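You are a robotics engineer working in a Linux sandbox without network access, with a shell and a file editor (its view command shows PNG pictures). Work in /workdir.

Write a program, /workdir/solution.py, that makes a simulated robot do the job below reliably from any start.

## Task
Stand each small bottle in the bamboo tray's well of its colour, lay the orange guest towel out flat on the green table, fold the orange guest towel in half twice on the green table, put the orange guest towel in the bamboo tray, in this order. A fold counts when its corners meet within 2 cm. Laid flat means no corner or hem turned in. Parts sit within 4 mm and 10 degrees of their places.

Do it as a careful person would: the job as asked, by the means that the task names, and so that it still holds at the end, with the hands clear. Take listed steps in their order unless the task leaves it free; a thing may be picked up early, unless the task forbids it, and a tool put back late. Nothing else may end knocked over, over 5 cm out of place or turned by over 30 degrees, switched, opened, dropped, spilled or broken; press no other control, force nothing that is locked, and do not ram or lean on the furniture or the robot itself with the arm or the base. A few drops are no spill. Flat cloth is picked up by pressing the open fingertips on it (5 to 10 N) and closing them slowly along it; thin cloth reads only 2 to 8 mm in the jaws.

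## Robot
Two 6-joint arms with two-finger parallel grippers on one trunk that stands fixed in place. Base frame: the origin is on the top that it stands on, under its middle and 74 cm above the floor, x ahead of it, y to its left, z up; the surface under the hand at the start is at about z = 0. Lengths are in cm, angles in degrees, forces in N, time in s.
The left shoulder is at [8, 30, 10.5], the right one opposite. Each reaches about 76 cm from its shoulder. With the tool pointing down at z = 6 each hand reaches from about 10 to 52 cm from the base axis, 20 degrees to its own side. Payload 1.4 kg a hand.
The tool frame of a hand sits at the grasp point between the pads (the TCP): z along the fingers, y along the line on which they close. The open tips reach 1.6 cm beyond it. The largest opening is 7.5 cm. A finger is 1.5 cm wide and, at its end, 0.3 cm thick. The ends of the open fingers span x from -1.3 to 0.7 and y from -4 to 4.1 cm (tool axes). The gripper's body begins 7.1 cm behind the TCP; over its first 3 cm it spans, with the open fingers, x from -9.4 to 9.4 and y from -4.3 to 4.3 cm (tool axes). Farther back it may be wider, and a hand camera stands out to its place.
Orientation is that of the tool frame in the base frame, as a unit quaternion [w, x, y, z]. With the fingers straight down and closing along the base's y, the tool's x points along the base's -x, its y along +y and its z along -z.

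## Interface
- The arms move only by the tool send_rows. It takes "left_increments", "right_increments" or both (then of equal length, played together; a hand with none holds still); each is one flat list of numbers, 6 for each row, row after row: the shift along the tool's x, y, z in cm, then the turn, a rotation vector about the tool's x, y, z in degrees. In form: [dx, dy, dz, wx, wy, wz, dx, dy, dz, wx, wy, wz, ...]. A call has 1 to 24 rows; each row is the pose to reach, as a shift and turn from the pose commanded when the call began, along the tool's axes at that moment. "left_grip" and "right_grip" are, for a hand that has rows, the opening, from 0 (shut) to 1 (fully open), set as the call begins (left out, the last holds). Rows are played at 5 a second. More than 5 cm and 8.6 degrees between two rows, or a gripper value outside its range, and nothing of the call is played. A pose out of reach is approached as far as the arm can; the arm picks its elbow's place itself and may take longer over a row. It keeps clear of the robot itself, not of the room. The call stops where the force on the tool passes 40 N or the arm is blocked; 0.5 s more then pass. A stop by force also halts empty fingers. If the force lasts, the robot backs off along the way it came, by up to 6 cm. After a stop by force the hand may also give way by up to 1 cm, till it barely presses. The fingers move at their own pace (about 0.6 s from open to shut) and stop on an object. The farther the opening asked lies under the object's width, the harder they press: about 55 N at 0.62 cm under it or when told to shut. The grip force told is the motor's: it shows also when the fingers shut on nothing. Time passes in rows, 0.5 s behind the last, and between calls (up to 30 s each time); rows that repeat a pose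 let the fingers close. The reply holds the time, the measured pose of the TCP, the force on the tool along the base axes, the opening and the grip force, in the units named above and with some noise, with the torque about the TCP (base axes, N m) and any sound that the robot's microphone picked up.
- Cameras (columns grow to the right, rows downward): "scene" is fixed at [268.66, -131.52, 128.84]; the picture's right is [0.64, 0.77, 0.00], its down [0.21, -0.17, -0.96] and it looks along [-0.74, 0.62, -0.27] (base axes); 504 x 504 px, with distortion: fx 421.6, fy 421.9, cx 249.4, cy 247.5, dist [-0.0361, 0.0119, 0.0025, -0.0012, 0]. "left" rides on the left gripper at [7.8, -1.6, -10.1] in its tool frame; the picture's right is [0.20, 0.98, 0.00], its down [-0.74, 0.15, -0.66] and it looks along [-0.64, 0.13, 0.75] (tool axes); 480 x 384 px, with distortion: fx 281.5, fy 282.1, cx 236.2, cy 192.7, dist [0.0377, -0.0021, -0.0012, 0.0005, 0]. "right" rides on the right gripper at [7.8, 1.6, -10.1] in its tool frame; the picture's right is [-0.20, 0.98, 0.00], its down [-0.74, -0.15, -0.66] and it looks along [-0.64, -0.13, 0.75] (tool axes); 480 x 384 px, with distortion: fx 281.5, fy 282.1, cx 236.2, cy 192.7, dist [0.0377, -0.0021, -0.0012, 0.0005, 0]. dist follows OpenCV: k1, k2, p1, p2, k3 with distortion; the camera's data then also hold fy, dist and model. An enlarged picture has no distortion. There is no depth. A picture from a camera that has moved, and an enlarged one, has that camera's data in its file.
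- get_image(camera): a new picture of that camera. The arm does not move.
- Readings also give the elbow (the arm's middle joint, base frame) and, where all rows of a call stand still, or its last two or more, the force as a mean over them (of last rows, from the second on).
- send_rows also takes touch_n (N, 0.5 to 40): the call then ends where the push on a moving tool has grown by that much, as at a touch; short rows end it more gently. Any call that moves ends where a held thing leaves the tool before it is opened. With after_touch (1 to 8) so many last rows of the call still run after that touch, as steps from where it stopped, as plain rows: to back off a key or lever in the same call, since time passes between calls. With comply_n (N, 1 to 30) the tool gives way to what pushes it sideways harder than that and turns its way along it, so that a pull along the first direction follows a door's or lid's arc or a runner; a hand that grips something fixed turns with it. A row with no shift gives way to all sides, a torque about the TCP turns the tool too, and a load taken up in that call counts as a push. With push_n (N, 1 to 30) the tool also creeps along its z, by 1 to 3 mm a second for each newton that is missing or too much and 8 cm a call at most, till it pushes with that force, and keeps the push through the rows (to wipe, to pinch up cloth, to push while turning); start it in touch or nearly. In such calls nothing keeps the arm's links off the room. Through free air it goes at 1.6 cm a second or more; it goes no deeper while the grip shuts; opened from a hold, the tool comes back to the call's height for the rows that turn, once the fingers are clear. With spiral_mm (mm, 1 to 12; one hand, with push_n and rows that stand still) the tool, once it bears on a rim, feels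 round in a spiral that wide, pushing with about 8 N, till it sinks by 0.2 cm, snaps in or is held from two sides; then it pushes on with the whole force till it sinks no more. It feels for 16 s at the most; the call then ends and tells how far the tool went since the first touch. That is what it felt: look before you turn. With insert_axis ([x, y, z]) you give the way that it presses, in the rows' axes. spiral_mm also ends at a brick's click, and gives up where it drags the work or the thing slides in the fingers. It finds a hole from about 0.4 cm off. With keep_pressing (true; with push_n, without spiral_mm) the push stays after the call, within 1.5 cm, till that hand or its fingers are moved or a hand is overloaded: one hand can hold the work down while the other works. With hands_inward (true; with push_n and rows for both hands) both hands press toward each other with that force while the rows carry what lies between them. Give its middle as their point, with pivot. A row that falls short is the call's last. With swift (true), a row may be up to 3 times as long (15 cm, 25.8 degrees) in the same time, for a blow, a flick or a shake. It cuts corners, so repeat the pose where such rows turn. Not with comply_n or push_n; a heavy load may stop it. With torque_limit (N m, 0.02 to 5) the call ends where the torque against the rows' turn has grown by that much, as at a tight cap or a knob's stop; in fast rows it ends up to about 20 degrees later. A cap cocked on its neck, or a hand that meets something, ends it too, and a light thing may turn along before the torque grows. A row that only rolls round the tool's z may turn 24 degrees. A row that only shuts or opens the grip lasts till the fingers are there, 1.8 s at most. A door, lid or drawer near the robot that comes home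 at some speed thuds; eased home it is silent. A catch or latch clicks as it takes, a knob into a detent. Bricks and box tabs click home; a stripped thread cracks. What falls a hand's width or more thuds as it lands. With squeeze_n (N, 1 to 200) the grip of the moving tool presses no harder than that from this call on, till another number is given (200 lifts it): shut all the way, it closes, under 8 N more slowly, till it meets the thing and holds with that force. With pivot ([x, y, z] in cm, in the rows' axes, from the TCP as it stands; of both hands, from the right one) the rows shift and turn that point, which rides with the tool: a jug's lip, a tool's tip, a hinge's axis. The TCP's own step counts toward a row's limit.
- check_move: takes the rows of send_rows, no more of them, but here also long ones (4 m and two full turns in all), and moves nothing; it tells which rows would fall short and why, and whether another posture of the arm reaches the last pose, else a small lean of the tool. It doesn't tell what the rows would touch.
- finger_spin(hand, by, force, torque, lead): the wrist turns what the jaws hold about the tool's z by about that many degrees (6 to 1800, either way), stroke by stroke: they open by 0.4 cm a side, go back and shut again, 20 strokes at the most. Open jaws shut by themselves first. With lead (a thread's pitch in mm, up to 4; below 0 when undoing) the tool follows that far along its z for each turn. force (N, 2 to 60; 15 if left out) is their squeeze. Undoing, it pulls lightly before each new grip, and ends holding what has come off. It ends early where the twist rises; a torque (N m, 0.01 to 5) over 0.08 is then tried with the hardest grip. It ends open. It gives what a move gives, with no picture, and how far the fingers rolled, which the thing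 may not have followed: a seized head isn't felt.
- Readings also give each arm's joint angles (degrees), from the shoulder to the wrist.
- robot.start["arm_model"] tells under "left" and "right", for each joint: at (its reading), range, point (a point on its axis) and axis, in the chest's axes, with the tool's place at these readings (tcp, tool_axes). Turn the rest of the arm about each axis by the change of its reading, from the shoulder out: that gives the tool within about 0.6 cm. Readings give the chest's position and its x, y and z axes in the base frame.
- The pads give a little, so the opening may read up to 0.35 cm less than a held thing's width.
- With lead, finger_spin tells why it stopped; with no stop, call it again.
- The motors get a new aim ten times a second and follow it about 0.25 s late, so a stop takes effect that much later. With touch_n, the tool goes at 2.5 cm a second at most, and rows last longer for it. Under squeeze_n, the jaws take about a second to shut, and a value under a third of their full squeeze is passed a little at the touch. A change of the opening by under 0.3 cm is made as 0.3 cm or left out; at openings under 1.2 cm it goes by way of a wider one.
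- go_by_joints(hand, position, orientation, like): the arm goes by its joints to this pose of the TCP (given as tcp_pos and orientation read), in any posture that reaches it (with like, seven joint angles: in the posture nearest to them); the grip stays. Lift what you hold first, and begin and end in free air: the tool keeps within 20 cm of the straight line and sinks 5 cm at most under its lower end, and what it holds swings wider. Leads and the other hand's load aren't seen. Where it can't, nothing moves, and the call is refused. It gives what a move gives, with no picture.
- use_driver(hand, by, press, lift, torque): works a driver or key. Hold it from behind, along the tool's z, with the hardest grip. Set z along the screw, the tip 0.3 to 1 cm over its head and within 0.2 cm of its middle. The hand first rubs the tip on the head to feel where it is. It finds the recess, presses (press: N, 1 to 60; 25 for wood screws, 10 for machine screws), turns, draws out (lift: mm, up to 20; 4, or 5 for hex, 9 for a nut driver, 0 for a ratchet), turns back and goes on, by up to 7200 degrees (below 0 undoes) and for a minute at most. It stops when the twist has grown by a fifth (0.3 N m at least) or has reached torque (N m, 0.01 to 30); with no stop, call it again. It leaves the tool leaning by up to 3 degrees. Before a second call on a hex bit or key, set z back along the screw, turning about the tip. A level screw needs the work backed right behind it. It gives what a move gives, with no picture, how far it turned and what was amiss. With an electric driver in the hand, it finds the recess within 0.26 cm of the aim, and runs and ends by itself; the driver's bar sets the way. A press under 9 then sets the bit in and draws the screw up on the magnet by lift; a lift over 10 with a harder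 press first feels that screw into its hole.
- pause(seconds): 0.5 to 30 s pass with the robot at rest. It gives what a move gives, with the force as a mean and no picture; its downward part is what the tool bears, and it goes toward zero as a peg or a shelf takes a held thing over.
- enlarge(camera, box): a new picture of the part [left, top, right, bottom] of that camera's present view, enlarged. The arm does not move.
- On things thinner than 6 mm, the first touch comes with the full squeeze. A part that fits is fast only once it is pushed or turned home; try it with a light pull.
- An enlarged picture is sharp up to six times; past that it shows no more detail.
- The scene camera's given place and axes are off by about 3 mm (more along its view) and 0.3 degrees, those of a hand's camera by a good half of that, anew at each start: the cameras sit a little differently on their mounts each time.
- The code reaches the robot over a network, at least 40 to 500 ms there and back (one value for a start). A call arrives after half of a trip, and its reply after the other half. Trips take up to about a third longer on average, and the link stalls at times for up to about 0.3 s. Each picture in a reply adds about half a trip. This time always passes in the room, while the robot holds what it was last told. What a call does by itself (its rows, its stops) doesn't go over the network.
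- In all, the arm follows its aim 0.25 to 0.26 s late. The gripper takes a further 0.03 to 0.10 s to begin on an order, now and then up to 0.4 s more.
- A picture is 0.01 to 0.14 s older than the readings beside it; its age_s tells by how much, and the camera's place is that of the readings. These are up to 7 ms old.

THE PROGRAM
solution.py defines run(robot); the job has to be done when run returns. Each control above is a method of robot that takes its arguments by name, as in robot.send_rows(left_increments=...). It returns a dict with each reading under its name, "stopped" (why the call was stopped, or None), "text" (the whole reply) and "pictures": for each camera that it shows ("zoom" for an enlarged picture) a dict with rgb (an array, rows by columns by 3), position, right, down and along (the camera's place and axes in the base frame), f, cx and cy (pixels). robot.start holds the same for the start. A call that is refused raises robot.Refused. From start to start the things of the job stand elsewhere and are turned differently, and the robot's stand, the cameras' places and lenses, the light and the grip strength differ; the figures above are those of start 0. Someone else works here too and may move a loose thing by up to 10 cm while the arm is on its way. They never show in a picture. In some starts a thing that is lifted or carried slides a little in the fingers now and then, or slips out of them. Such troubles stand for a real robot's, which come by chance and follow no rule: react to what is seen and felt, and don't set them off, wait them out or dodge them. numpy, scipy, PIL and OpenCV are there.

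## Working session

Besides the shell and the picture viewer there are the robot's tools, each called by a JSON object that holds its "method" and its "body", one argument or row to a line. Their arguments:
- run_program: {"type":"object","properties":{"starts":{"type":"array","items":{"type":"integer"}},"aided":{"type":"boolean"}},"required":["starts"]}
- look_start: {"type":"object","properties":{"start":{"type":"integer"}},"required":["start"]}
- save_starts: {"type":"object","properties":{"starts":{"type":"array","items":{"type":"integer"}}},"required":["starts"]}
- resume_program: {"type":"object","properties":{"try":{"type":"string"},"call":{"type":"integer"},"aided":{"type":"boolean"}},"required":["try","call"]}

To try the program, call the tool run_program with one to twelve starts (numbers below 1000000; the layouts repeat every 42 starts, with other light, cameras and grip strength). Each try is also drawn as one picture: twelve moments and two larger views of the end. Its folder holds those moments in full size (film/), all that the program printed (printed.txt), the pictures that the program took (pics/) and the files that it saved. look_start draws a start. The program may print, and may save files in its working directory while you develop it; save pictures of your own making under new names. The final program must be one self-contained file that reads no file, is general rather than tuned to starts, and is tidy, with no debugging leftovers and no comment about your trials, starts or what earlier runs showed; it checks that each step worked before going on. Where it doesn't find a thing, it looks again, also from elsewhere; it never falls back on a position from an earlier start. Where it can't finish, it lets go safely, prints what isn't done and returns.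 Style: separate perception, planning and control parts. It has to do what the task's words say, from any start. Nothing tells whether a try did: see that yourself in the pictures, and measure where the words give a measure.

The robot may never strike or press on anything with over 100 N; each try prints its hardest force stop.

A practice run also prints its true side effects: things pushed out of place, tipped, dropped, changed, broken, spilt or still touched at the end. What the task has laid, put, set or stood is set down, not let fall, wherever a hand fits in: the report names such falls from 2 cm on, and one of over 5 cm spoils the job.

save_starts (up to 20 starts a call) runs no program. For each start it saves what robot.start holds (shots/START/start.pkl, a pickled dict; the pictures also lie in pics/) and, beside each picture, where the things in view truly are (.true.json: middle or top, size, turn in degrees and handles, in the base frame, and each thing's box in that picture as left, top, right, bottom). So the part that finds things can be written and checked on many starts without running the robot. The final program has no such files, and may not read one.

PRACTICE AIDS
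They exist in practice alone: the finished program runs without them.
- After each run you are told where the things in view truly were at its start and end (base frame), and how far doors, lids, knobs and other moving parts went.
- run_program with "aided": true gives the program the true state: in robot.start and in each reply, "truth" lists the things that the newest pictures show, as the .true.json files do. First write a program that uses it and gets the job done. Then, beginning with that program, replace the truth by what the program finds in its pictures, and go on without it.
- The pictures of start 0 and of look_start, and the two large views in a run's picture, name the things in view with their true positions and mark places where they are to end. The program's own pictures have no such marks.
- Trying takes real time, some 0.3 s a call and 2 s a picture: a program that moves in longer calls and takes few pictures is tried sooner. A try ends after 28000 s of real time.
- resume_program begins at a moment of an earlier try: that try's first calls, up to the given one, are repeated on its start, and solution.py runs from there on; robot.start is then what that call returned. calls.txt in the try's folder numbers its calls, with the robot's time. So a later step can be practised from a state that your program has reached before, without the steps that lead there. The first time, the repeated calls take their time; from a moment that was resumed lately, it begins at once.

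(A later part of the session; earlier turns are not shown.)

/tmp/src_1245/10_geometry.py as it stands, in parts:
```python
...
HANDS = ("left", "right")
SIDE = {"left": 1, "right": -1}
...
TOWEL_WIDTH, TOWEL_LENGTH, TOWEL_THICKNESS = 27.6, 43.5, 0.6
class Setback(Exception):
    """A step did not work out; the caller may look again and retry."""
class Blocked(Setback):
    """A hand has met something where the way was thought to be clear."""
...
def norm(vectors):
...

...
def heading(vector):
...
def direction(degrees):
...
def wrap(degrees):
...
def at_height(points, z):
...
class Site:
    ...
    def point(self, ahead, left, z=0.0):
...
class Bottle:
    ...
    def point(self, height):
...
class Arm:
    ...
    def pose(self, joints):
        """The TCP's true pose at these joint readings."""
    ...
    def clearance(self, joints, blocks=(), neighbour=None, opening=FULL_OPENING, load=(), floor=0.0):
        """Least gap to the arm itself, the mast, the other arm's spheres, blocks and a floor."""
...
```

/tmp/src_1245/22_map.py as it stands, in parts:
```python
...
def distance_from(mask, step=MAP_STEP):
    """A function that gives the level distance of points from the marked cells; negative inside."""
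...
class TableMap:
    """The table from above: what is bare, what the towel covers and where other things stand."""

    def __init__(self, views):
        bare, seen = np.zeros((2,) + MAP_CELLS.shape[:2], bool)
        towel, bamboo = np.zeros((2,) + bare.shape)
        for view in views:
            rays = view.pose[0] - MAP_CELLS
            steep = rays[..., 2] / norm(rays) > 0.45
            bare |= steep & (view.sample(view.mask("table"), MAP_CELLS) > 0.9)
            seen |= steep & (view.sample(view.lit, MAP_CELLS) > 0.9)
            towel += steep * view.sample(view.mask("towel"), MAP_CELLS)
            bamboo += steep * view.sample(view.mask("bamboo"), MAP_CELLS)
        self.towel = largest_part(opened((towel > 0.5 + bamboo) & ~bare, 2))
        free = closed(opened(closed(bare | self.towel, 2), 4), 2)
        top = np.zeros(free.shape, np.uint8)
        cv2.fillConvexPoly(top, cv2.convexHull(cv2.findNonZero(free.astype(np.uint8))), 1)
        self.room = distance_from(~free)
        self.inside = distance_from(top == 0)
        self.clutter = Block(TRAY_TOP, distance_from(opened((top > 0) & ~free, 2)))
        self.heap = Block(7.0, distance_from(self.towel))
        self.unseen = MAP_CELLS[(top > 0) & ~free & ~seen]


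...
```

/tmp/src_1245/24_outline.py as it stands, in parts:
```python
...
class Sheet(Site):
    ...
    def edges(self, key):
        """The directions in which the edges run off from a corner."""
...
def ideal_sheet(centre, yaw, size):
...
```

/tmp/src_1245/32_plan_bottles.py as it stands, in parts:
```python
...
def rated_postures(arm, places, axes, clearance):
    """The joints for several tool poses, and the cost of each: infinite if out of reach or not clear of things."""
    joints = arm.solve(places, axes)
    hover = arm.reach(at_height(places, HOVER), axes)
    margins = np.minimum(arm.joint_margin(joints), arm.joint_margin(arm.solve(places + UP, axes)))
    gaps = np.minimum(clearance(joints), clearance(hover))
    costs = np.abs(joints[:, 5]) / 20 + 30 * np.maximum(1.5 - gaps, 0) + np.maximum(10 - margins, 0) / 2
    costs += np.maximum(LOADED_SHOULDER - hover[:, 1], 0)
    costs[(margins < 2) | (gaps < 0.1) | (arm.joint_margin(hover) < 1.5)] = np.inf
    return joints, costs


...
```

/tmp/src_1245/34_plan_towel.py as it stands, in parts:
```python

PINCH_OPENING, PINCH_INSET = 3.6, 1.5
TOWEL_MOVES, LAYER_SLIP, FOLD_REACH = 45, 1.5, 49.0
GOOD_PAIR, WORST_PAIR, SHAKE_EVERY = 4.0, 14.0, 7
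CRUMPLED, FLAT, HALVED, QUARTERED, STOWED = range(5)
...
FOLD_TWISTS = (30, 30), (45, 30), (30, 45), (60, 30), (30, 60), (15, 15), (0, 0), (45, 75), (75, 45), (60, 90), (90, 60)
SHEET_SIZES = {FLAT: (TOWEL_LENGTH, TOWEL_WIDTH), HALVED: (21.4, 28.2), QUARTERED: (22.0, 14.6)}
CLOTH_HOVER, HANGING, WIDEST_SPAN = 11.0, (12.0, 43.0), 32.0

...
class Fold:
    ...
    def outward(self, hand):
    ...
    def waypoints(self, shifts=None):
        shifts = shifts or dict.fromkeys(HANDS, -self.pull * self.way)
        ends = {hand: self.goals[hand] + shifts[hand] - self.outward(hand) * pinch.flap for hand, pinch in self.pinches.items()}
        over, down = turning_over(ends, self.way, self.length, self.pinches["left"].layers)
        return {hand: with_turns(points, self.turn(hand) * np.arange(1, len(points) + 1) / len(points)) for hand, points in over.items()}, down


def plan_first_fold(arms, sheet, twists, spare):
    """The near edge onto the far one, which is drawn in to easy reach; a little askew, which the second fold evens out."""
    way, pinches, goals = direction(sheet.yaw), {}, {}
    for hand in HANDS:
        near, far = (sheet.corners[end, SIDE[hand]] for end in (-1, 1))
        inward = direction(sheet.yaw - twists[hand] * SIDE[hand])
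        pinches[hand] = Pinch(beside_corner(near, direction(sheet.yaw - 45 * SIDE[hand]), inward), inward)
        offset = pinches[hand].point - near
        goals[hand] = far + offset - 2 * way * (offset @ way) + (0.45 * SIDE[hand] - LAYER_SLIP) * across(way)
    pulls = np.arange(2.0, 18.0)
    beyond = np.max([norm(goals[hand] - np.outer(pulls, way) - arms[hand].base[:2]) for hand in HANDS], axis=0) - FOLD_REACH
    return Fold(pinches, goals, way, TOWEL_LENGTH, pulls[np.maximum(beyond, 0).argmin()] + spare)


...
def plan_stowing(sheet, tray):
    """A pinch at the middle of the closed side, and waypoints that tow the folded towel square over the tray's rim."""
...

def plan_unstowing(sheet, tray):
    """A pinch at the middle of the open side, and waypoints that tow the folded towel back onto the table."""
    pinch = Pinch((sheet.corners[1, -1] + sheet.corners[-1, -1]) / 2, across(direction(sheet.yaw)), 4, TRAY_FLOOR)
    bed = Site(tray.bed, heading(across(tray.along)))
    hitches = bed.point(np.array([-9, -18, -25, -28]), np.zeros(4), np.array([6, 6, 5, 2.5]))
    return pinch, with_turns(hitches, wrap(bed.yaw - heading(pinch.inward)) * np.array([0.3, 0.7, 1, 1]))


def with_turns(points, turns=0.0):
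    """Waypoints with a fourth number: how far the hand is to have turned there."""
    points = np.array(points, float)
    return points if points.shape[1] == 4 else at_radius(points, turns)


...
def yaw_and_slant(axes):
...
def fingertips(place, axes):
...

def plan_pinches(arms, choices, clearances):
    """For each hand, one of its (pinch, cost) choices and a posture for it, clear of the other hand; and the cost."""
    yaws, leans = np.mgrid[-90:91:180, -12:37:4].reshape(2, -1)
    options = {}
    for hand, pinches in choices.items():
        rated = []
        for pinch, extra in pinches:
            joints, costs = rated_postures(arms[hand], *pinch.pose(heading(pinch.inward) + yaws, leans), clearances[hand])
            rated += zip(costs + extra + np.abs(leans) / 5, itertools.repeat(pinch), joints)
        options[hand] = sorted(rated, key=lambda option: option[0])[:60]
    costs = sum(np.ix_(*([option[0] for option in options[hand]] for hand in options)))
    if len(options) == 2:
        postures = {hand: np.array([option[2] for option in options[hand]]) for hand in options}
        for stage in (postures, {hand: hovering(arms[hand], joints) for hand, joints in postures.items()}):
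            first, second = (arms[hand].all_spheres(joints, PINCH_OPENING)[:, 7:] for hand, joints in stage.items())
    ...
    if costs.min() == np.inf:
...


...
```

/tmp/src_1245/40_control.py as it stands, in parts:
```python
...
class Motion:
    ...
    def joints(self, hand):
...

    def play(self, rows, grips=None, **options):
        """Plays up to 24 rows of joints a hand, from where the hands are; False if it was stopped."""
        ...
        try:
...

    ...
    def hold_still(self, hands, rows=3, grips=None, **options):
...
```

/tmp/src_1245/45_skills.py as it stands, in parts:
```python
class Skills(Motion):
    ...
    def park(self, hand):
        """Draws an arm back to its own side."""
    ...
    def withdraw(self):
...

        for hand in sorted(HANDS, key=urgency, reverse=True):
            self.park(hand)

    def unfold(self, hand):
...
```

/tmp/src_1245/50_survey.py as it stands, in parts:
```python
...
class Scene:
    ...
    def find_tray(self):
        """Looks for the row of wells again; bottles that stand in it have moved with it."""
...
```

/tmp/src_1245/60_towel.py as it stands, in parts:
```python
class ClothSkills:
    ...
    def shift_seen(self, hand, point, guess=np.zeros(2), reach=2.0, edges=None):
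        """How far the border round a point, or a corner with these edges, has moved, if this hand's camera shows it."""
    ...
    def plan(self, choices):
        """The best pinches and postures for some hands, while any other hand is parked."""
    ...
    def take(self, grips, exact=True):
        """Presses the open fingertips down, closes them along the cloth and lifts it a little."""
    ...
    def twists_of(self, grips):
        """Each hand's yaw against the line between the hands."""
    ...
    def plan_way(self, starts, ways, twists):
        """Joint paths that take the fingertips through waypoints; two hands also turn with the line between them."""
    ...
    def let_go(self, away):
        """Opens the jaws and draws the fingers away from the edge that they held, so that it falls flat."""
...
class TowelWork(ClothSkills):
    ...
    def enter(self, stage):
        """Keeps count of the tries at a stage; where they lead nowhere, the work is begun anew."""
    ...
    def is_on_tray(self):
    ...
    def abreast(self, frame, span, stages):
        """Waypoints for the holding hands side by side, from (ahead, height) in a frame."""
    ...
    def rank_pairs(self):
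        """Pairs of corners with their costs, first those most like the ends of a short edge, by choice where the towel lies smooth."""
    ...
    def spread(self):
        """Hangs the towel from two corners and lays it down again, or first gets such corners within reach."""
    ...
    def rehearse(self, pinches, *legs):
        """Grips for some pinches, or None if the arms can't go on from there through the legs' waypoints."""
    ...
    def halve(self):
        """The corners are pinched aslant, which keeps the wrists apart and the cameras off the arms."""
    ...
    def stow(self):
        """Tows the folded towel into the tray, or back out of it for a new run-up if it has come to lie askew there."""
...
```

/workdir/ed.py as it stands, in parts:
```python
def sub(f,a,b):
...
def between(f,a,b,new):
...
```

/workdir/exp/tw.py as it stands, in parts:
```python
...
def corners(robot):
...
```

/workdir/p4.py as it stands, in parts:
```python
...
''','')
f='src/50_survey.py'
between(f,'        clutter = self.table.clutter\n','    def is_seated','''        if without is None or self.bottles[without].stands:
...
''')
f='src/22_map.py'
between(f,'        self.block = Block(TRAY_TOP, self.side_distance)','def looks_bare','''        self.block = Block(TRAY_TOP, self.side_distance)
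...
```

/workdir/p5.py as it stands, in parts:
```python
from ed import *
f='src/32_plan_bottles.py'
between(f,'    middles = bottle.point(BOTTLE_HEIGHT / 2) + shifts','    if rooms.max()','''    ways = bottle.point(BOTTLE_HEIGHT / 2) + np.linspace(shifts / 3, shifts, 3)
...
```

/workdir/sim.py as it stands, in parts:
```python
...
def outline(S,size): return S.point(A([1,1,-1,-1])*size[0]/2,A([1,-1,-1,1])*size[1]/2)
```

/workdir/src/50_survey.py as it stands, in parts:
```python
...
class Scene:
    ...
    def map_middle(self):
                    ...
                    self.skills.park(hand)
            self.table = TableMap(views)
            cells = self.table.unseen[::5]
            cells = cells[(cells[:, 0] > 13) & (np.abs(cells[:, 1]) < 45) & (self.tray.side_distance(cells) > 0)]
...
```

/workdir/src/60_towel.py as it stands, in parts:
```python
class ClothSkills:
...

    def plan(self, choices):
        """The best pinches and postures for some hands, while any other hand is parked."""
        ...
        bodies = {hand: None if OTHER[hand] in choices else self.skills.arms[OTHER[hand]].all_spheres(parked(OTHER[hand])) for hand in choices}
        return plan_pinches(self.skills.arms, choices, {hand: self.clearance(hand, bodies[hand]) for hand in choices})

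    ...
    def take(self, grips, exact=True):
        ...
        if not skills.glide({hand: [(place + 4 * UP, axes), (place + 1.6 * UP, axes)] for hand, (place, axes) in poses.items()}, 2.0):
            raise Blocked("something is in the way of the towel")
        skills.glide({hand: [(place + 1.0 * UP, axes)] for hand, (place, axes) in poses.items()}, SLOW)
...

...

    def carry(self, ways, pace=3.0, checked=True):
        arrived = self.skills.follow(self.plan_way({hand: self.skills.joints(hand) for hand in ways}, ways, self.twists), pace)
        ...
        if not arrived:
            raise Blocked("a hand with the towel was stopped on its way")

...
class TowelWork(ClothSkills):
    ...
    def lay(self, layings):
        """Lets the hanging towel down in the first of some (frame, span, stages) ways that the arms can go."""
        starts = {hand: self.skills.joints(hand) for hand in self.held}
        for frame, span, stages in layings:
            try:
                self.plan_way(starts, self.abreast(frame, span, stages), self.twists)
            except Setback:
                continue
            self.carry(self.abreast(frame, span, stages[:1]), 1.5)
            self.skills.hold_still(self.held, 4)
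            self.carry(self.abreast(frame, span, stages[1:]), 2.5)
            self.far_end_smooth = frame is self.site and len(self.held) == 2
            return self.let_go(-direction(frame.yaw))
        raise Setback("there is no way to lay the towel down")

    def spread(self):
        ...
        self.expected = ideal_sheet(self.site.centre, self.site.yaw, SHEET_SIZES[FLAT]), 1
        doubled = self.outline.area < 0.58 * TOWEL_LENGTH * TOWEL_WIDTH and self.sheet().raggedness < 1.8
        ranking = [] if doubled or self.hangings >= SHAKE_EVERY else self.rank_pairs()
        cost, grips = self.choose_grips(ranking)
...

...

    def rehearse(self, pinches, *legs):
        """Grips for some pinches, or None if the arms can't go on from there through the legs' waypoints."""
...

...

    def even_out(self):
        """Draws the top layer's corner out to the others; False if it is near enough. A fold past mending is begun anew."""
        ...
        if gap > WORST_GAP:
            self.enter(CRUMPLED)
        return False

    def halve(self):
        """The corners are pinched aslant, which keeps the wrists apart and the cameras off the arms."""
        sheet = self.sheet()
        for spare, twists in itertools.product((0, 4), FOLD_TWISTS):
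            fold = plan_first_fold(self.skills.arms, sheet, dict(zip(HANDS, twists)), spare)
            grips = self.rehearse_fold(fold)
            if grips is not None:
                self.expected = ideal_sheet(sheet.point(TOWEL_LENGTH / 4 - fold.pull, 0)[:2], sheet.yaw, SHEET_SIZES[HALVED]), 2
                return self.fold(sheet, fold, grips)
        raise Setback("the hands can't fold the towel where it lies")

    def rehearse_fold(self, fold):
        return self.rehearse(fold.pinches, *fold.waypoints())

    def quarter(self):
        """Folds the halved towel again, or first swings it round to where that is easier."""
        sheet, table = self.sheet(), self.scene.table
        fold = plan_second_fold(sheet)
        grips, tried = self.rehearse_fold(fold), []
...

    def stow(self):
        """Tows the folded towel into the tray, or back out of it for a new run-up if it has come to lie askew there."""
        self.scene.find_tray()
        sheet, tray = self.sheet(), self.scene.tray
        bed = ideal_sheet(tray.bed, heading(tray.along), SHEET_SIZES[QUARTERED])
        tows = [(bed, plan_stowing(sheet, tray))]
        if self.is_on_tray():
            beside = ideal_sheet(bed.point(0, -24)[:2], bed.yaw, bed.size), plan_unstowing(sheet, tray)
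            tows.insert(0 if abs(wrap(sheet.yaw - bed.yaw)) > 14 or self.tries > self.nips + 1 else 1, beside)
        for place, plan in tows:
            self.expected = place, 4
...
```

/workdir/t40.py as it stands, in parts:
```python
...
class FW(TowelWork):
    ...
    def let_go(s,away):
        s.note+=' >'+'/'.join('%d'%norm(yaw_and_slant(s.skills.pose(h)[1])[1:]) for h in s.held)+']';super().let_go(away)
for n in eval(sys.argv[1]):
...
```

```bash
cd /workdir; export OMP_NUM_THREADS=1; python3 t96.py 2>&1 | head -60; cat runs/073_start123/printed.txt | tail -40
```

```text
116
   555
   left q[-65.  45.  43.  77.   1. -12.] hand-links 2.8(11, 13) mot 12.9 mast 9.9 ahead 42.7 other 6.9 ys [-79.   8. -16.]
   right q[-27.  -3. 107.  67.  -2. -53.] hand-links 2.8(11, 13) mot 15.3 mast 21.5 ahead 22.8 other 6.9 ys [-76.   4.  -2.]
116
   821
   left q[-85.  39.  73.  60.   7.  16.] hand-links 2.9(11, 13) mot 15.1 mast 1.9 ahead 40.6 other 0.9 ys [-72.   8. -11.]
   right q[-34. -43. 150.  55.  -9. -41.] hand-links 1.1(13, 3) mot 6.9 mast 8.4 ahead 7.6 other 0.9 ys [-72.   8. -14.]
116
   824
   left q[-87.  39.  63.  69.   6.  17.] hand-links 2.8(11, 13) mot 14.1 mast 1.7 ahead 41.0 other 0.2 ys [-72.   7. -10.]
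   right q[-42. -46. 144.  62.  -7. -34.] hand-links 0.9(13, 3) mot 9.2 mast 5.8 ahead 6.7 other 0.2 ys [-73.   9. -15.]
116
   825
   left q[-87.  39.  64.  69.   6.  17.] hand-links 2.8(11, 13) mot 14.1 mast 1.7 ahead 40.9 other -0.3 ys [-72.   7. -10.]
   right q[-42. -43. 129.  73.  -7. -34.] hand-links 2.8(11, 13) mot 13.3 mast 6.5 ahead 6.8 other -0.3 ys [-73.   9. -15.]
116
   826
   left q[-87.  39.  64.  69.   6.  17.] hand-links 2.8(11, 13) mot 14.1 mast 1.7 ahead 40.9 other 2.0 ys [-72.   7. -10.]
   right q[-28. -59. 131.  57.  -5. -25.] hand-links 2.9(11, 13) mot 14.0 mast 9.2 ahead 2.8 other 2.4 ys [-50.  40. -25.]
116
   827
   left q[-87.  39.  64.  69.   6.  17.] hand-links 2.8(11, 13) mot 14.1 mast 1.7 ahead 40.9 other 2.3 ys [-72.   7. -10.]
   right q[-15. -55. 127.  40.  11. -26.] hand-links 2.9(11, 13) mot 16.5 mast 14.2 ahead 4.6 other 3.6 ys [-28.  65.  -1.]
123
   971
   left q[ 14. -28. 131.  82. -11.  36.] hand-links -0.2(6, 3) mot 12.2 mast 15.2 ahead 10.1 other 6.7 ys [ 48.  -6. -11.]
   right q[77. 14. 92. 71. -2. 45.] hand-links 2.8(11, 13) mot 14.7 mast 9.2 ahead 30.1 other 6.7 ys [123.   2.   2.]
123
   974
   left q[ 15. -29. 140.  73. -11.  35.] hand-links -1.2(7, 3) mot 10.0 mast 15.1 ahead 9.7 other 6.0 ys [ 48.  -6. -11.]
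   right q[ 77.  16. 103.  58.  -2.  45.] hand-links 2.9(11, 13) mot 16.1 mast 7.3 ahead 30.1 other 6.0 ys [124.   3.   2.]
123
   975
   left q[ 15. -29. 141.  73. -11.  35.] hand-links -1.3(7, 3) mot 9.9 mast 15.0 ahead 9.7 other 6.0 ys [ 48.  -6. -11.]
   right q[ 77.  16. 103.  57.  -2.  45.] hand-links 2.9(11, 13) mot 16.1 mast 7.2 ahead 30.2 other 6.0 ys [123.   3.   2.]
123
   976
   left q[ 14. -28. 145.  68. -11.  36.] hand-links -0.8(7, 3) mot 8.3 mast 15.2 ahead 9.6 other 5.5 ys [ 48.  -5. -11.]
   right q[ 77.  18. 106.  52.  -2.  45.] hand-links 2.9(11, 13) mot 16.6 mast 6.0 ahead 30.4 other 5.5 ys [124.   3.   2.]
123
   462
   left q[ 12. -26. 152.  57. -13.  50.] hand-links 0.5(10, 3) mot 5.8 mast 15.9 ahead 9.5 other 5.8 ys [ 60.  -3. -12.]
   right q[ 76.  16. 111.  50.  -3.  43.] hand-links 2.9(11, 13) mot 16.9 mast 5.5 ahead 28.9 other 5.8 ys [120.   4.   1.]
123
   634
   left q[  33.   44.   89.   83.   53. -112.] hand-links 1.7(11, 13) mot 13.3 mast 30.3 ahead 33.8 other 50.2 ys [-104.  -54.   34.]
t48
   290
   left q[-64.  21. 101.  31.   3. -81.] hand-links 3.1(11, 13) mot 17.5 mast 15.2 ahead 34.8 other 15.4 ys [-153.   11.  -20.]
t48
   291
   left q[ -44.    6.  111.   60.   13. -110.] hand-links 2.8(11, 13) mot 16.0 mast 20.0 ahead 25.8 other 31.6 ys [-162.    6.    9.]
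t48
   292
   left q[ -11.   21.  107.   62.   34. -112.] hand-links 2.5(11, 13) mot 15.7 mast 25.5 ahead 29.2 other 42.8 ys [-135.   -7.   34.]
113
   371
   left q[-28.  35.  42.  53.  -3.  68.] hand-links 3.0(11, 13) mot 14.8 mast 22.4 ahead 41.5 other 8.9 ys [ 40.  44. -29.]
   right q[ 55.  -0.  69.  77.   0. -42.] hand-links 2.8(11, 13) mot 13.1 mast 13.0 ahead 22.6 other 8.4 ys [14. 15. 25.]
bottles done 257 555.8
site [38.  13.5] 0
  c2+0 c3+1 w 0.24 0.42 span 31.6 n369 t765 S0>0 0.72
  c3+0 c0+5 w 0.33 0.24 span 19.4 n408 t847 S0>0 0.78
  c2+1 c1+2 w 0.24 0.24 span 24.1 n455 t944 S0>1 1.0 sz [42.9 27.8] rag 0.6
  fold 13 w 0.24 0.27  n492 t1020 S1>2 0.52 sz [21.1 28.2] rag 0.4 at [36. 12.] 5 off (0.0 -0.6) (-0.2 -1.0) d 1.0
  gap 0.7 w 0.6  n523 t1078 S2>2 0.52 sz [21.3 27.9] rag 1.0 at [26. 12.] 43 off (-0.1 -0.4) (-0.5 -0.8) d 0.9
  gap 0.5   fold 0 w 0.63 0.48  n575 t1165 S2>3 0.28 sz [21.9 14.8] rag 0.6 at [31.  7.] 47 off (-0.0 -0.3) (0.1 -1.0) (0.1 1.2) d 2.2
  gap 2.6 w 0.27  n609 t1223 S3>3 0.27 sz [21.7 14.9] rag 0.8 at [31.  7.] 45 off (-0.1 -0.3) (-0.0 -1.1) (0.3 1.1) d 2.3
  gap 1.9 w 0.87  n674 t1360 S3>0 0.27 sz [ 9.7 24.6] rag 1.9 at [30. 59.] -59 off (0.1 0.6) (1.0 0.9) (-1.4 1.6) d 2.5
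  SHAKE  c0+17 STOPPED 684 stopped in row 2 (left hand): the held thing left the tool; the commanded pose is now the 
w 0.69  n715 t1438 S0>0 0.17
  c0+5 c2+4 w 0.24 0.24 span 28.0 n771 t1557 S0>0 0.64
  c2+12 c2+9 w 0.33 0.24 span 9.6 n810 t1643 S0>0 0.25
  c0+8 c1+0 w 0.0 0.24 Trying again: the pinch did not take the towel.
 n844 t1708 S0>0 0.26
  c0+8 c1+7 w 0.33 0.42 span 31.1 n895 t1820 S0>0 0.38
  c0+9 c3+13 w 0.42 0.54 span 13.8 n929 t1904 S0>0 0.32
  c1+1 c2+2 w 0.3 0.36 span 23.9 n969 t1989 S0>1 1.0 sz [42.9 27.6] rag 0.4
  fold 15 w 0.0 0.0 Trying again: the pinch did not take the towel.
 n1000 t2051 S1>1 1.0 sz [42.6 27.5] rag 0.6 at [38. 15.] 3 off (-43.5 0.3) (-43.3 -0.5) d 27.8
  fold 15 w 0.0 0.0 Trying again: the pinch did not take the towel.
 n1026 t2104 S1>1 1.0 sz [42.9 27.4] rag 0.8 at [38. 15.] 4 off (-43.3 0.7) (-43.3 -0.1) d 27.8
  fold 16 Trying again: something is in the way of the towel.
site [38.  13.5] 0
 n1111 t2280 S1>1 1.0 sz [42.8 27.3] rag 0.7 at [37. 15.] 4 off (-43.3 0.7) (-43.3 -0.1) d 27.8
  fold 16 w 0.0 0.0 Trying again: the pinch did not take the towel.
 n1140 t2339 S1>1 1.0 sz [42.8 27. ] rag 1.1 at [38. 15.] 3 off (-43.4 0.1) (-43.3 -0.7) d 27.8
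FAILED 1141 Setback('the towel does not come to lie as it should') ['run:2780', 'run:2300']
```

```bash
cd /workdir; export OMP_NUM_THREADS=1; ./build.sh; (python3 t40.py 'range(0,42,2)' > /tmp/old_a.txt 2>&1 &) ; sleep 3; cat > p1.py <<'E'
from ed import *
T,P,S,C,M,V='src/60_towel.py','src/34_plan_towel.py','src/45_skills.py','src/40_control.py','src/22_map.py','src/50_survey.py'
# table extent
sub(M,'''    """The table from above: what is bare, what the towel covers and where other things stand."""

    def __init__(self, views):''','''    """The table from above: what is bare, what the towel covers and where other things stand."""

    def __init__(self, views, earlier=None):''')
sub(M,"        self.inside = distance_from(top == 0)\n","        self.extent = (top > 0) | (earlier is not None and earlier.extent)\n        self.inside = distance_from(~self.extent)\n")
sub(V,"            self.table = TableMap(views)\n            cells = self.table.unseen","            self.table = TableMap(views, self.table)\n            cells = self.table.unseen")
# withdraw
sub(S,'''        for hand in sorted(HANDS, key=urgency, reverse=True):
            self.park(hand)
''','''        waiting = sorted(HANDS, key=urgency, reverse=True)
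        for _ in range(6):
            with contextlib.suppress(Setback):
                while waiting:
                    self.park(waiting[0])
                    del waiting[0]
                return
            waiting.reverse()
        raise Setback("the arms can't be drawn back")
''')
# contact stops
sub(C,'''    def play(self, rows''','''    def hindrance(self, what):
        """The setback for a move that fell short, by whether it met something outside the robot."""
        stop = self.readings["stopped"] or ""
        return (Blocked if "outside" in stop or "force" in stop and "arm" not in stop else Setback)(what)

    def play(self, rows''')
sub(T,'raise Blocked("something is in the way of the towel")','raise skills.hindrance("something is in the way of the towel")')
sub(T,'raise Blocked("a hand with the towel was stopped on its way")','raise self.skills.hindrance("a hand with the towel was stopped on its way")')
sub('src/32_plan_bottles.py',"gaps = np.minimum(clearance(joints), clearance(hover))","gaps = clearance(np.linspace(joints, hover, 3)).min(axis=0)")
# facings
sub(P,'''def plan_pinches(arms, choices, clearances):
    """For each hand, one of its (pinch, cost) choices and a posture for it, clear of the other hand; and the cost."""
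    yaws, leans = np.mgrid[-90:91:180, -12:37:4].reshape(2, -1)''','''def plan_pinches(arms, choices, clearances, facings):
    """For each hand, one of its (pinch, cost) choices and a posture for it, clear of the other hand; and the cost.

    The facings are the hand's yaws against the line along which its jaws close.
    """
    yaws, leans = np.transpose(list(itertools.product(facings, range(-12, 37, 4))))''')
sub(T,'def plan(self, choices):','def plan(self, choices, facings=FACINGS):')
sub(T,'bodies[hand]) for hand in choices})','bodies[hand]) for hand in choices}, facings)')
sub(P,"PINCH_OPENING, PINCH_INSET = 3.6, 1.5\nTOWEL_MOVES, LAYER_SLIP, FOLD_REACH = 45,","PINCH_OPENING, PINCH_INSET, FACINGS = 3.6, 1.5, (-90, 90)\nTOWEL_MOVES, LAYER_SLIP, FOLD_REACH = 30,")
between(P,"def plan_unstowing","def with_turns","")
between(T,"    def rehearse(self","    def even_out",'''    def rehearse(self, pinches, *legs, facings=FACINGS):
        """Grips for some pinches and how far awry the hands end; no grips if they can't go through the legs' waypoints."""
        grips = self.plan({hand: [(pinch, 0)] for hand, pinch in pinches.items()}, facings)[0]
        if grips is None:
            return None, np.inf
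        starts, twists = {hand: joints for hand, (_, joints) in grips.items()}, self.twists_of(grips)
        try:
            for ways in ({hand: [at_height(pinch.point, pinch.floor + 2.5)] for hand, pinch in pinches.items()}, *legs):
                starts = {hand: path[-1] for hand, path in self.plan_way(starts, ways, twists).items()}
                twists = {hand: twists[hand] + with_turns(way)[-1, 3] for hand, way in ways.items()}
        except Setback:
            return None, np.inf
        poses = {hand: self.skills.arms[hand].pose(joints) for hand, joints in starts.items()}
        line = self.line({hand: fingertips(*pose) for hand, pose in poses.items()})
        return grips, max(norm(wrap(yaw_and_slant(axes) - [line + twists[hand], 0, 0])) for hand, (_, axes) in poses.items())

    def goal_shift(self, hand, sheet, fold):
        """How far from its foreseen place a hand's goal shows; nothing if the camera does not make it out."""
        key, drawn = (1, SIDE[hand]), -fold.pull * fold.way
        try:
            if fold.pull:
                return self.shift_seen(hand, sheet.corners[key], drawn, 6.0, sheet.edges(key)) - drawn
            return fold.way * (self.shift_seen(hand, fold.goals[hand], reach=2.5) @ fold.way)
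        except Setback:
            return np.zeros(2)

    def fold(self, sheet, fold, grips):
        """Turns the pinched edge over; before it lands, each hand looks where its goal has got to."""
        self.take(grips)
        self.carry(fold.waypoints()[0], 2.0)
        shifts = {hand: self.goal_shift(hand, sheet, fold) for hand in HANDS}
        landings = [fold.waypoints({hand: share * shift for hand, shift in shifts.items()})[1] for share in (1.0, 0.6, 0.3, 0.0)]
        self.carry(next(filter(self.can_carry, landings), landings[-1]), 1.5)
        self.let_go(fold.way)

    def tow(self, pinch, way):
        """Pulls the towel along with a hand that can go the whole way and stay nearly upright; False if neither can go."""
        best, least = None, np.inf
        for hand, facings in itertools.product(HANDS, (FACINGS, FACINGS[:1], FACINGS[1:])):
            if least > UPRIGHT:
                grips, awry = self.rehearse({hand: pinch}, {hand: way}, facings=facings)
                if awry < least - 5:
                    best, least = grips, awry
        if best is None:
            return False
        self.take(best)
        self.carry(dict.fromkeys(best, way), 1.5)
        self.let_go(-direction(heading(pinch.inward) + way[-1][3]))
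        return True

''')
sub(P,"CLOTH_HOVER, HANGING, WIDEST_SPAN = 11.0, (12.0, 43.0), 32.0","CLOTH_HOVER, HANGING, WIDEST_SPAN, UPRIGHT = 11.0, (12.0, 43.0), 32.0, 25.0")
sub(P,'''        shifts = shifts or dict.fromkeys(HANDS, -self.pull * self.way)
        ends = {hand: self.goals[hand] + shifts[hand] - self.outward(hand) * pinch.flap for hand, pinch in self.pinches.items()}''','''        shifts = shifts or dict.fromkeys(HANDS, 0.0)
        ends = {hand: self.goals[hand] + shifts[hand] - self.pull * self.way - self.outward(hand) * pinch.flap
                for hand, pinch in self.pinches.items()}''')
sub(T,'''    def carry(self, ways''','''    def can_carry(self, ways):
        with contextlib.suppress(Setback):
            return bool(self.plan_way({hand: self.skills.joints(hand) for hand in ways}, ways, self.twists))
        return False

    def carry(self, ways''')
sub(T,'''        starts = {hand: self.skills.joints(hand) for hand in self.held}
        for frame, span, stages in layings:
            try:
                self.plan_way(starts, self.abreast(frame, span, stages), self.twists)
            except Setback:
                continue
            self.carry(self.abreast(frame, span, stages[:1]), 1.5)
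            self.skills.hold_still(self.held, 4)
            self.carry(self.abreast(frame, span, stages[1:]), 2.5)
            self.far_end_smooth = frame is self.site and len(self.held) == 2
            return self.let_go(-direction(frame.yaw))
''','''        for frame, span, stages in layings:
            if self.can_carry(self.abreast(frame, span, stages)):
                self.carry(self.abreast(frame, span, stages[:1]), 1.5)
                self.skills.hold_still(self.held, 4)
                self.carry(self.abreast(frame, span, stages[1:]), 2.5)
                self.far_end_smooth = frame is self.site and len(self.held) == 2
                return self.let_go(-direction(frame.yaw))
''')
sub(T,'''        doubled = self.outline.area < 0.58 * TOWEL_LENGTH * TOWEL_WIDTH and self.sheet().raggedness < 1.8
        ranking = [] if doubled or self.hangings >= SHAKE_EVERY else self.rank_pairs()''','''        share = self.outline.area / TOWEL_LENGTH / TOWEL_WIDTH
        doubled = share < 0.58 and self.sheet().raggedness < 1.8
        ranking = [] if doubled or self.hangings >= SHAKE_EVERY and share < 0.9 else self.rank_pairs()''')
between(T,"    def halve(self)","    def quarter",'''    def halve(self):
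        """The corners are pinched aslant, which keeps the wrists apart and the cameras off the arms; each try slants them anew."""
        sheet, arms = self.sheet(), self.skills.arms
        costs = {twists: 8 * rank + self.plan({hand: [(pinch, 0)] for hand, pinch in plan_first_fold(arms, sheet, twists, 0).pinches.items()})[1]
                 for rank, twists in enumerate(FOLD_TWISTS)}
        ranking = sorted((twists for twists, cost in costs.items() if cost < np.inf), key=costs.get)
        for spare, twists in itertools.product((0, 4), ranking[self.tries:] + ranking[:self.tries]):
            fold = plan_first_fold(arms, sheet, twists, spare)
            grips = self.rehearse_fold(fold)
            if grips is not None:
                self.expected = ideal_sheet(sheet.point(TOWEL_LENGTH / 4 - fold.pull, 0)[:2], sheet.yaw, SHEET_SIZES[HALVED]), 2
                return self.fold(sheet, fold, grips)
        raise Setback("the hands can't fold the towel where it lies")

    def rehearse_fold(self, fold):
        return self.rehearse(fold.pinches, *fold.waypoints())[0]

''')
sub(P,'''    for hand in HANDS:
        near, far = (sheet.corners[end, SIDE[hand]] for end in (-1, 1))
        inward = direction(sheet.yaw - twists[hand] * SIDE[hand])''','''    for hand, twist in zip(HANDS, twists):
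        near, far = (sheet.corners[end, SIDE[hand]] for end in (-1, 1))
        inward = direction(sheet.yaw - twist * SIDE[hand])''')
between(T,"    def stow(self)",None,'''    def stow(self):
        """Tows the folded towel into the tray. If it has come to lie far askew there, the work is begun anew."""
        self.scene.find_tray()
        sheet, tray = self.sheet(), self.scene.tray
        if self.is_on_tray() and abs(wrap(sheet.yaw - heading(tray.along))) > 20:
            return self.spread_anew()
        self.expected = ideal_sheet(tray.bed, heading(tray.along), SHEET_SIZES[QUARTERED]), 4
        if not self.tow(*plan_stowing(sheet, tray)):
            raise Setback("neither hand can take the towel to the tray")
''')
sub(T,"            return self.spread_anew()\n","            self.enter(CRUMPLED)\n            return self.spread()\n")
E
python3 p1.py && ./build.sh; cat off.py | head -30; grep -n "def wrap" -A3 src/10_geometry.py; grep -n "def clearance" -A22 src/10_geometry.py
```

```text
import sys,pickle,time,glob,re,os
_src=''.join(open(f).read() for f in sorted(glob.glob('/workdir/src/[0-9]*.py')))
exec(_src,globals())
np.set_printoptions(precision=2,suppress=True,linewidth=170)
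from mont import mont
def load(run,cal=True,upto=10**9):
    start,log=pickle.load(open(f'/workdir/runs/{run}/log.pkl','rb'));arms={h:Arm(h,start) for h in HANDS};cams={h:Camera(arms[h],start['pictures'][h]) for h in HANDS}
    V=[]
    for h,r in log:
        v=View(cams[h],r['pictures'][h]);v.n=r.get('n',0);v.truth=r.get('truth');v.rgb=r['pictures'][h]['rgb'];V.append(v)
    L=None
    f=f'/workdir/runs/{run}/state.pkl'
    if os.path.exists(f):
        st=pickle.load(open(f,'rb'))
        for h in HANDS: arms[h].set_errors(st['errors'][h])
        L=st
    elif cal:
        S=[s for v in V if v.n<=upto for s in sight_landmarks(v)];L,e=calibrate(list(arms.values()),S)
    return arms,V,L
def u8(v): return (np.clip(v.image,0,1)*255).astype(np.uint8)
101:def wrap(degrees):
102-    return (degrees + 180) % 360 - 180
103-
104-
335:    def clearance(self, joints, blocks=(), neighbour=None, opening=FULL_OPENING, load=(), floor=0.0):
336-        """Least gap to the arm itself, the mast, the other arm's spheres, blocks and a floor."""
337-        links, motors, hand = self.spheres(joints, opening, load)
338-        front = np.concatenate([motors, hand], -2)
339-        moving = np.concatenate([links[..., 5:, :], front], -2)
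340-        gaps = [sphere_gap(hand, links), sphere_gap(motors, links[..., :9, :]), sphere_gap(moving, MAST),
341-                (front[..., 2] - front[..., 3]).min(-1) - floor,
342-                ((self.links(joints)[2][0] - self.base)[..., :2] * direction(joints[..., 0])).sum(-1) - 4]
343-        if neighbour is not None:
344-            gaps.append(sphere_gap(moving, neighbour) - 1.0)
345-        gaps += [(block.distance(front) - front[..., 3]).min(-1) for block in blocks]
346-        return np.min(gaps, axis=0)
347-
348-
349-def at_radius(centres, radii):
350-    return np.concatenate([centres, np.broadcast_to(radii, centres.shape[:-1])[..., None]], -1)
351-
352-
```

```bash
cd /workdir; export OMP_NUM_THREADS=1; sed -i 's/abs(wrap(sheet.yaw - heading(tray.along))) > 20/abs(wrap(sheet.yaw - heading(tray.along))) > 14/' src/60_towel.py; ./build.sh; python3 - <<'E'
from ed import *
sub('t40.py',"s.note+=' >'+'/'.join('%d'%norm(yaw_and_slant(s.skills.pose(h)[1])[1:]) for h in s.held)+']'","s.note+=' >'+' '.join('%d/%d'%(y[0],norm(y[1:])) for h in s.held for y in [yaw_and_slant(s.skills.pose(h)[1])])+']'")
E
python3 t40.py 'range(0,42,2)' > /tmp/new_a.txt 2>&1; cat /tmp/old_a.txt; echo; cat /tmp/new_a.txt
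```

```text
0 [37.  -3.5] 0 [l-120/5 r120/9 >4/0] [39. -4.] 0 [l-90/9 >0] [33. -3.] 26 [l25/12 r27/22 >21/11] [36. -9.] 26 [l26/22 >0] [36. 31.] 23 9s
2 [37.  -4.5] 0 [l-120/12 r120/3 >4/0] [38. -4.] 0 [l-90/8 >0] [35. -6.] 24 [l-156/12 r26/29 >20/21] [ 38. -12.] 24 [l24/22 >0] [45. 26.] 8 10s
4 [32. -3.] -6 [l54/3 r114/5 >9/0] [37. -4.] -6 [l-96/8 >0] [32. -5.] 25 [l-155/9 r26/18 >17/18] [ 35. -11.] 25 [l25/22 >0] [36. 27.] -21 9s
6 [34.5  0. ] 0 [l-120/5 r120/9 >4/1] [40.  0.] 0 [l-90/8 >0] [33.  1.] 30 [l29/12 r31/22 >16/11] [36. -5.] 30 [l30/22 >0] [39. 32.] -10 11s
8 [34.5  0. ] 0 [l-120/5 r120/9 >4/1] [40.  0.] 0 [l-90/8 >0] [35. -2.] 36 [l-144/8 r38/25 >18/15] [39. -8.] 36 [l36/22 >0] [36. 28.] 1 8s
10 [37.  -5.5] 0 [l-120/3 r120/9 >5/0] [38. -6.] 0 [l-90/8 >0] [35. -7.] 24 [l-156/12 r26/29 >21/22] [ 38. -13.] 24 [l24/22 >0] [38. 24.] -7 11s
12 [34.5  0. ] 0 [l-120/5 r120/9 >4/1] [40.  0.] 0 [l-90/8 >0] [33.  1.] 30 [l29/12 r31/22 >16/11] [36. -5.] 30 [l30/22 >0] [33. 36.] -5 11s
14 [37. -5.] 0 [l-120/12 r120/3 >4/0] [38. -5.] 0 [l-90/9 >0] [36. -8.] 27 [l-153/15 r29/37 >23/22] [ 39. -14.] 27 [l27/22 >0] [45. 23.] 1 10s
16 [38.  8.] 0 [l-120/5 r120/5 >0/4] [38.  8.] 0 [l-90/8 >0] [29.  9.] 33 [l33/8 r36/37 >10/9] [32.  3.] 33 [l33/22 >0] [34. 42.] -14 7s
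18 [34.5  0. ] 0 [l-120/5 r120/9 >4/1] [40.  0.] 0 [l-90/8 >0] [35. -0.] 28 [l27/12 r29/22 >22/10] [38. -7.] 28 [l28/22 >0] [38. 33.] 13 8s
20 [ 34.5 -18. ] 21 [l-99/16 r-39/12 >8/0] [ 37. -17.] 21 [l21/9 r23/29 >47/8] [ 40. -24.] 21 [l21/26 >0] [35. 18.] -18 7s
22 [38.  -8.5] 0 [l-120/3 r-60/12 >5/5] [36. -8.] 0 [l-90/8 >0] [30. -8.] 24 [l-157/9 r24/15 >19/19] [ 33. -14.] 24 [l24/22 >0] [38. 22.] -17 8s
24 [37.5 -6.5] 0 [l-120/3 r120/9 >5/0] [37. -6.] 0 [l-90/8 >0] [34. -8.] 24 [l-156/9 r26/29 >21/22] [ 37. -14.] 24 [l24/22 >0] [35. 24.] -12 9s
26 [34. -1.] 0 [l-120/5 r120/9 >4/0] [40. -1.] 0 [l-90/8 >0] [36. -4.] 34 [l-145/9 r36/29 >21/17] [ 40. -10.] 34 [l34/22 >0] [39. 26.] 4 8s
28 [31.5 -1.5] 0 [l-120/16 r120/5 >3/0] [39. -2.] 0 [l-90/8 >0] [36. -5.] 34 [l-146/8 r36/25 >22/17] [ 40. -11.] 34 [l34/22 >0] [37. 24.] 2 8s
30 [32.  0.] 0 [l-120/3 r120/12 >3/0] [40.  0.] 0 [l-90/8 >0] [32.  1.] 30 [l29/12 r31/22 >15/11] [36. -5.] 30 [l30/22 >0] [41. 32.] 2 8s
32 [ 35.  -20.5] 15 [l-105/12 r-45/12 >8/0] [ 30. -22.] 15 [l14/12 r16/22 >48/7] [ 32. -29.] 15 [l-165/23 >15] [32. 11.] -7 6s
34 [38.   7.5] 0 [l-120/5 r120/12 >0/4] [38.  8.] 0 [l-90/8 >0] [30.  7.] 36 [l35/12 r38/22 >10/9] [34.  1.] 36 [l36/22 >0] [35. 40.] -1 6s
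36 [37.5 -6.5] 0 [l-120/3 r120/9 >5/0] [37. -6.] 0 [l-90/8 >0] [34. -8.] 24 [l-156/9 r26/29 >21/22] [ 37. -14.] 24 [l24/22 >0] [41. 23.] -9 10s
38 [38.  7.] 0 [l-120/5 r120/12 >0/4] [38.  7.] 0 [l-90/8 >0] [30.  6.] 36 [l35/15 r37/15 >10/9] [34.  1.] 36 [l36/22 >0] [39. 45.] 11 6s
40 [34.5  0. ] 0 [l-120/5 r120/9 >4/1] [40.  0.] 0 [l-90/8 >0] [33.  1.] 30 [l29/15 r30/15 >16/11] [36. -5.] 30 [l30/22 >0] [41. 37.] 12 8s

0 [37.  -3.5] 0 [l-120/5 r120/9 >-59/4 59/0] [39. -4.] 0 [l-90/9 >-76/0] [33. -3.] 26 [l25/12 r27/22 >29/21 20/11] [36. -9.] 26 [l26/22 >25/0] [36. 31.] 23 10s
2 [37.  -4.5] 0 [l-120/12 r120/3 >-59/4 59/0] [38. -4.] 0 [l-90/8 >-78/0] [35. -6.] 24 [l-156/12 r26/29 >-158/20 26/21] [ 38. -12.] 24 [l24/22 >10/0] [45. 26.] 8 13s
4 [32. -3.] -6 [l54/3 r114/5 >90/9 53/0] [37. -4.] -6 [l-96/8 >-77/0] [32. -5.] 25 [l-155/9 r26/18 >-156/17 25/18] [ 35. -11.] 25 [l25/22 >-17/0] [36. 27.] -21 10s
6 [34.5  0. ] 0 [l-120/5 r120/9 >-60/4 59/1] [40.  0.] 0 [l-90/8 >-69/0] [33.  1.] 30 [l29/12 r31/22 >29/16 24/11] [36. -5.] 30 [l30/22 >-6/0] [39. 32.] -10 12s
8 [34.5  0. ] 0 [l-120/5 r120/9 >-60/4 59/1] [40.  0.] 0 [l-90/8 >-66/0] [35. -2.] 36 [l-144/8 r38/25 >-145/18 35/15] [39. -8.] 36 [l36/22 >4/0] [36. 28.] 1 9s
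10 [37.  -5.5] 0 [l-120/3 r120/9 >-59/5 59/0] [38. -6.] 0 [l-90/8 >-78/0] [35. -7.] 24 [l-156/12 r26/29 >-158/21 25/22] [ 38. -13.] 24 [l24/22 >-3/0] [38. 24.] -7 10s
12 [34.5  0. ] 0 [l-120/5 r120/9 >-60/4 59/1] [40.  0.] 0 [l-90/8 >-69/0] [33.  1.] 30 [l29/12 r31/22 >29/16 24/11] [36. -5.] 30 [l30/22 >-1/0] [33. 36.] -5 13s
14 [37. -5.] 0 [l-120/12 r120/3 >-59/4 59/0] [38. -5.] 0 [l-90/9 >-75/0] [36. -8.] 27 [l-153/15 r29/37 >-159/23 26/22] [ 39. -14.] 27 [l27/22 >3/0] [45. 23.] 1 10s
16 [38.  8.] 0 [l-120/5 r120/5 >-59/0 59/4] [38.  8.] 0 [l-90/8 >-70/0] [29.  9.] 33 [l33/8 r36/37 >33/10 32/9] [32.  3.] 33 [l33/22 >-10/0] [34. 42.] -14 5s
18 [34.5  0. ] 0 [l-120/5 r120/9 >-60/4 59/1] [40.  0.] 0 [l-90/8 >-72/0] [35. -0.] 28 [l27/12 r29/22 >27/22 19/10] [38. -7.] 28 [l28/22 >15/0] [38. 33.] 13 6s
20 [ 34.5 -18. ] 21 [l-99/16 r-39/12 >-37/8 -97/0] [ 37. -17.] 21 [l21/9 r23/29 >22/47 12/8] [ 40. -24.] 21 [l21/26 >-14/0] [35. 18.] -18 6s
22 [38.  -8.5] 0 [l-120/3 r-60/12 >-59/5 -108/5] [36. -8.] 0 [l-90/8 >-75/0] [30. -8.] 24 [l-157/9 r24/15 >-157/19 23/19] [ 33. -14.] 24 [l24/22 >-13/0] [38. 22.] -17 10s
24 [37.5 -6.5] 0 [l-120/3 r120/9 >-59/5 59/0] [37. -6.] 0 [l-90/8 >-78/0] [34. -8.] 24 [l-156/9 r26/29 >-158/21 25/22] [ 37. -14.] 24 [l24/22 >-7/0] [35. 24.] -12 9s
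26 [34. -1.] 0 [l-120/5 r120/9 >-60/4 59/0] [40. -1.] 0 [l-90/8 >-65/0] [36. -4.] 34 [l-145/9 r36/29 >-145/21 36/17] [ 40. -10.] 34 [l34/22 >7/0] [39. 26.] 4 9s
28 [31.5 -1.5] 0 [l-120/16 r120/5 >-60/3 59/0] [39. -2.] 0 [l-90/8 >-65/0] [36. -5.] 34 [l-146/8 r36/25 >-146/22 35/17] [ 40. -11.] 34 [l34/22 >5/0] [37. 24.] 2 7s
30 [32.  0.] 0 [l-120/3 r120/12 >-59/3 59/0] [40.  0.] 0 [l-90/8 >-72/0] [32.  1.] 30 [l29/12 r31/22 >30/15 24/11] [36. -5.] 30 [l30/22 >4/0] [41. 32.] 2 9s
32 [ 35.  -20.5] 15 [l-105/12 r-45/12 >-43/8 -102/0] [ 30. -22.] 15 [l14/12 r16/22 >18/48 5/7] [ 32. -29.] 15 [l16/27 >-3/0] [32. 11.] -7 10s
34 [38.   7.5] 0 [l-120/5 r120/12 >-59/0 59/4] [38.  8.] 0 [l-90/8 >-67/0] [30.  7.] 36 [l35/12 r38/22 >36/10 33/9] [34.  1.] 36 [l36/22 >2/0] [35. 40.] -1 6s
36 [37.5 -6.5] 0 [l-120/3 r120/9 >-59/5 59/0] [37. -6.] 0 [l-90/8 >-78/0] [34. -8.] 24 [l-156/9 r26/29 >-158/21 25/22] [ 37. -14.] 24 [l24/22 >-6/0] [41. 23.] -9 9s
38 [38.  7.] 0 [l-120/5 r120/12 >-59/0 69/4] [38.  7.] 0 [l-90/8 >-67/0] [30.  6.] 36 [l35/15 r37/15 >36/10 33/9] [34.  1.] 36 [l36/22 >13/0] [39. 45.] 11 8s
40 [34.5  0. ] 0 [l-120/5 r120/9 >-60/4 59/1] [40.  0.] 0 [l-90/8 >-69/0] [33.  1.] 30 [l29/15 r30/15 >30/16 24/11] [36. -5.] 30 [l30/22 >14/0] [41. 37.] 12 10s
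```

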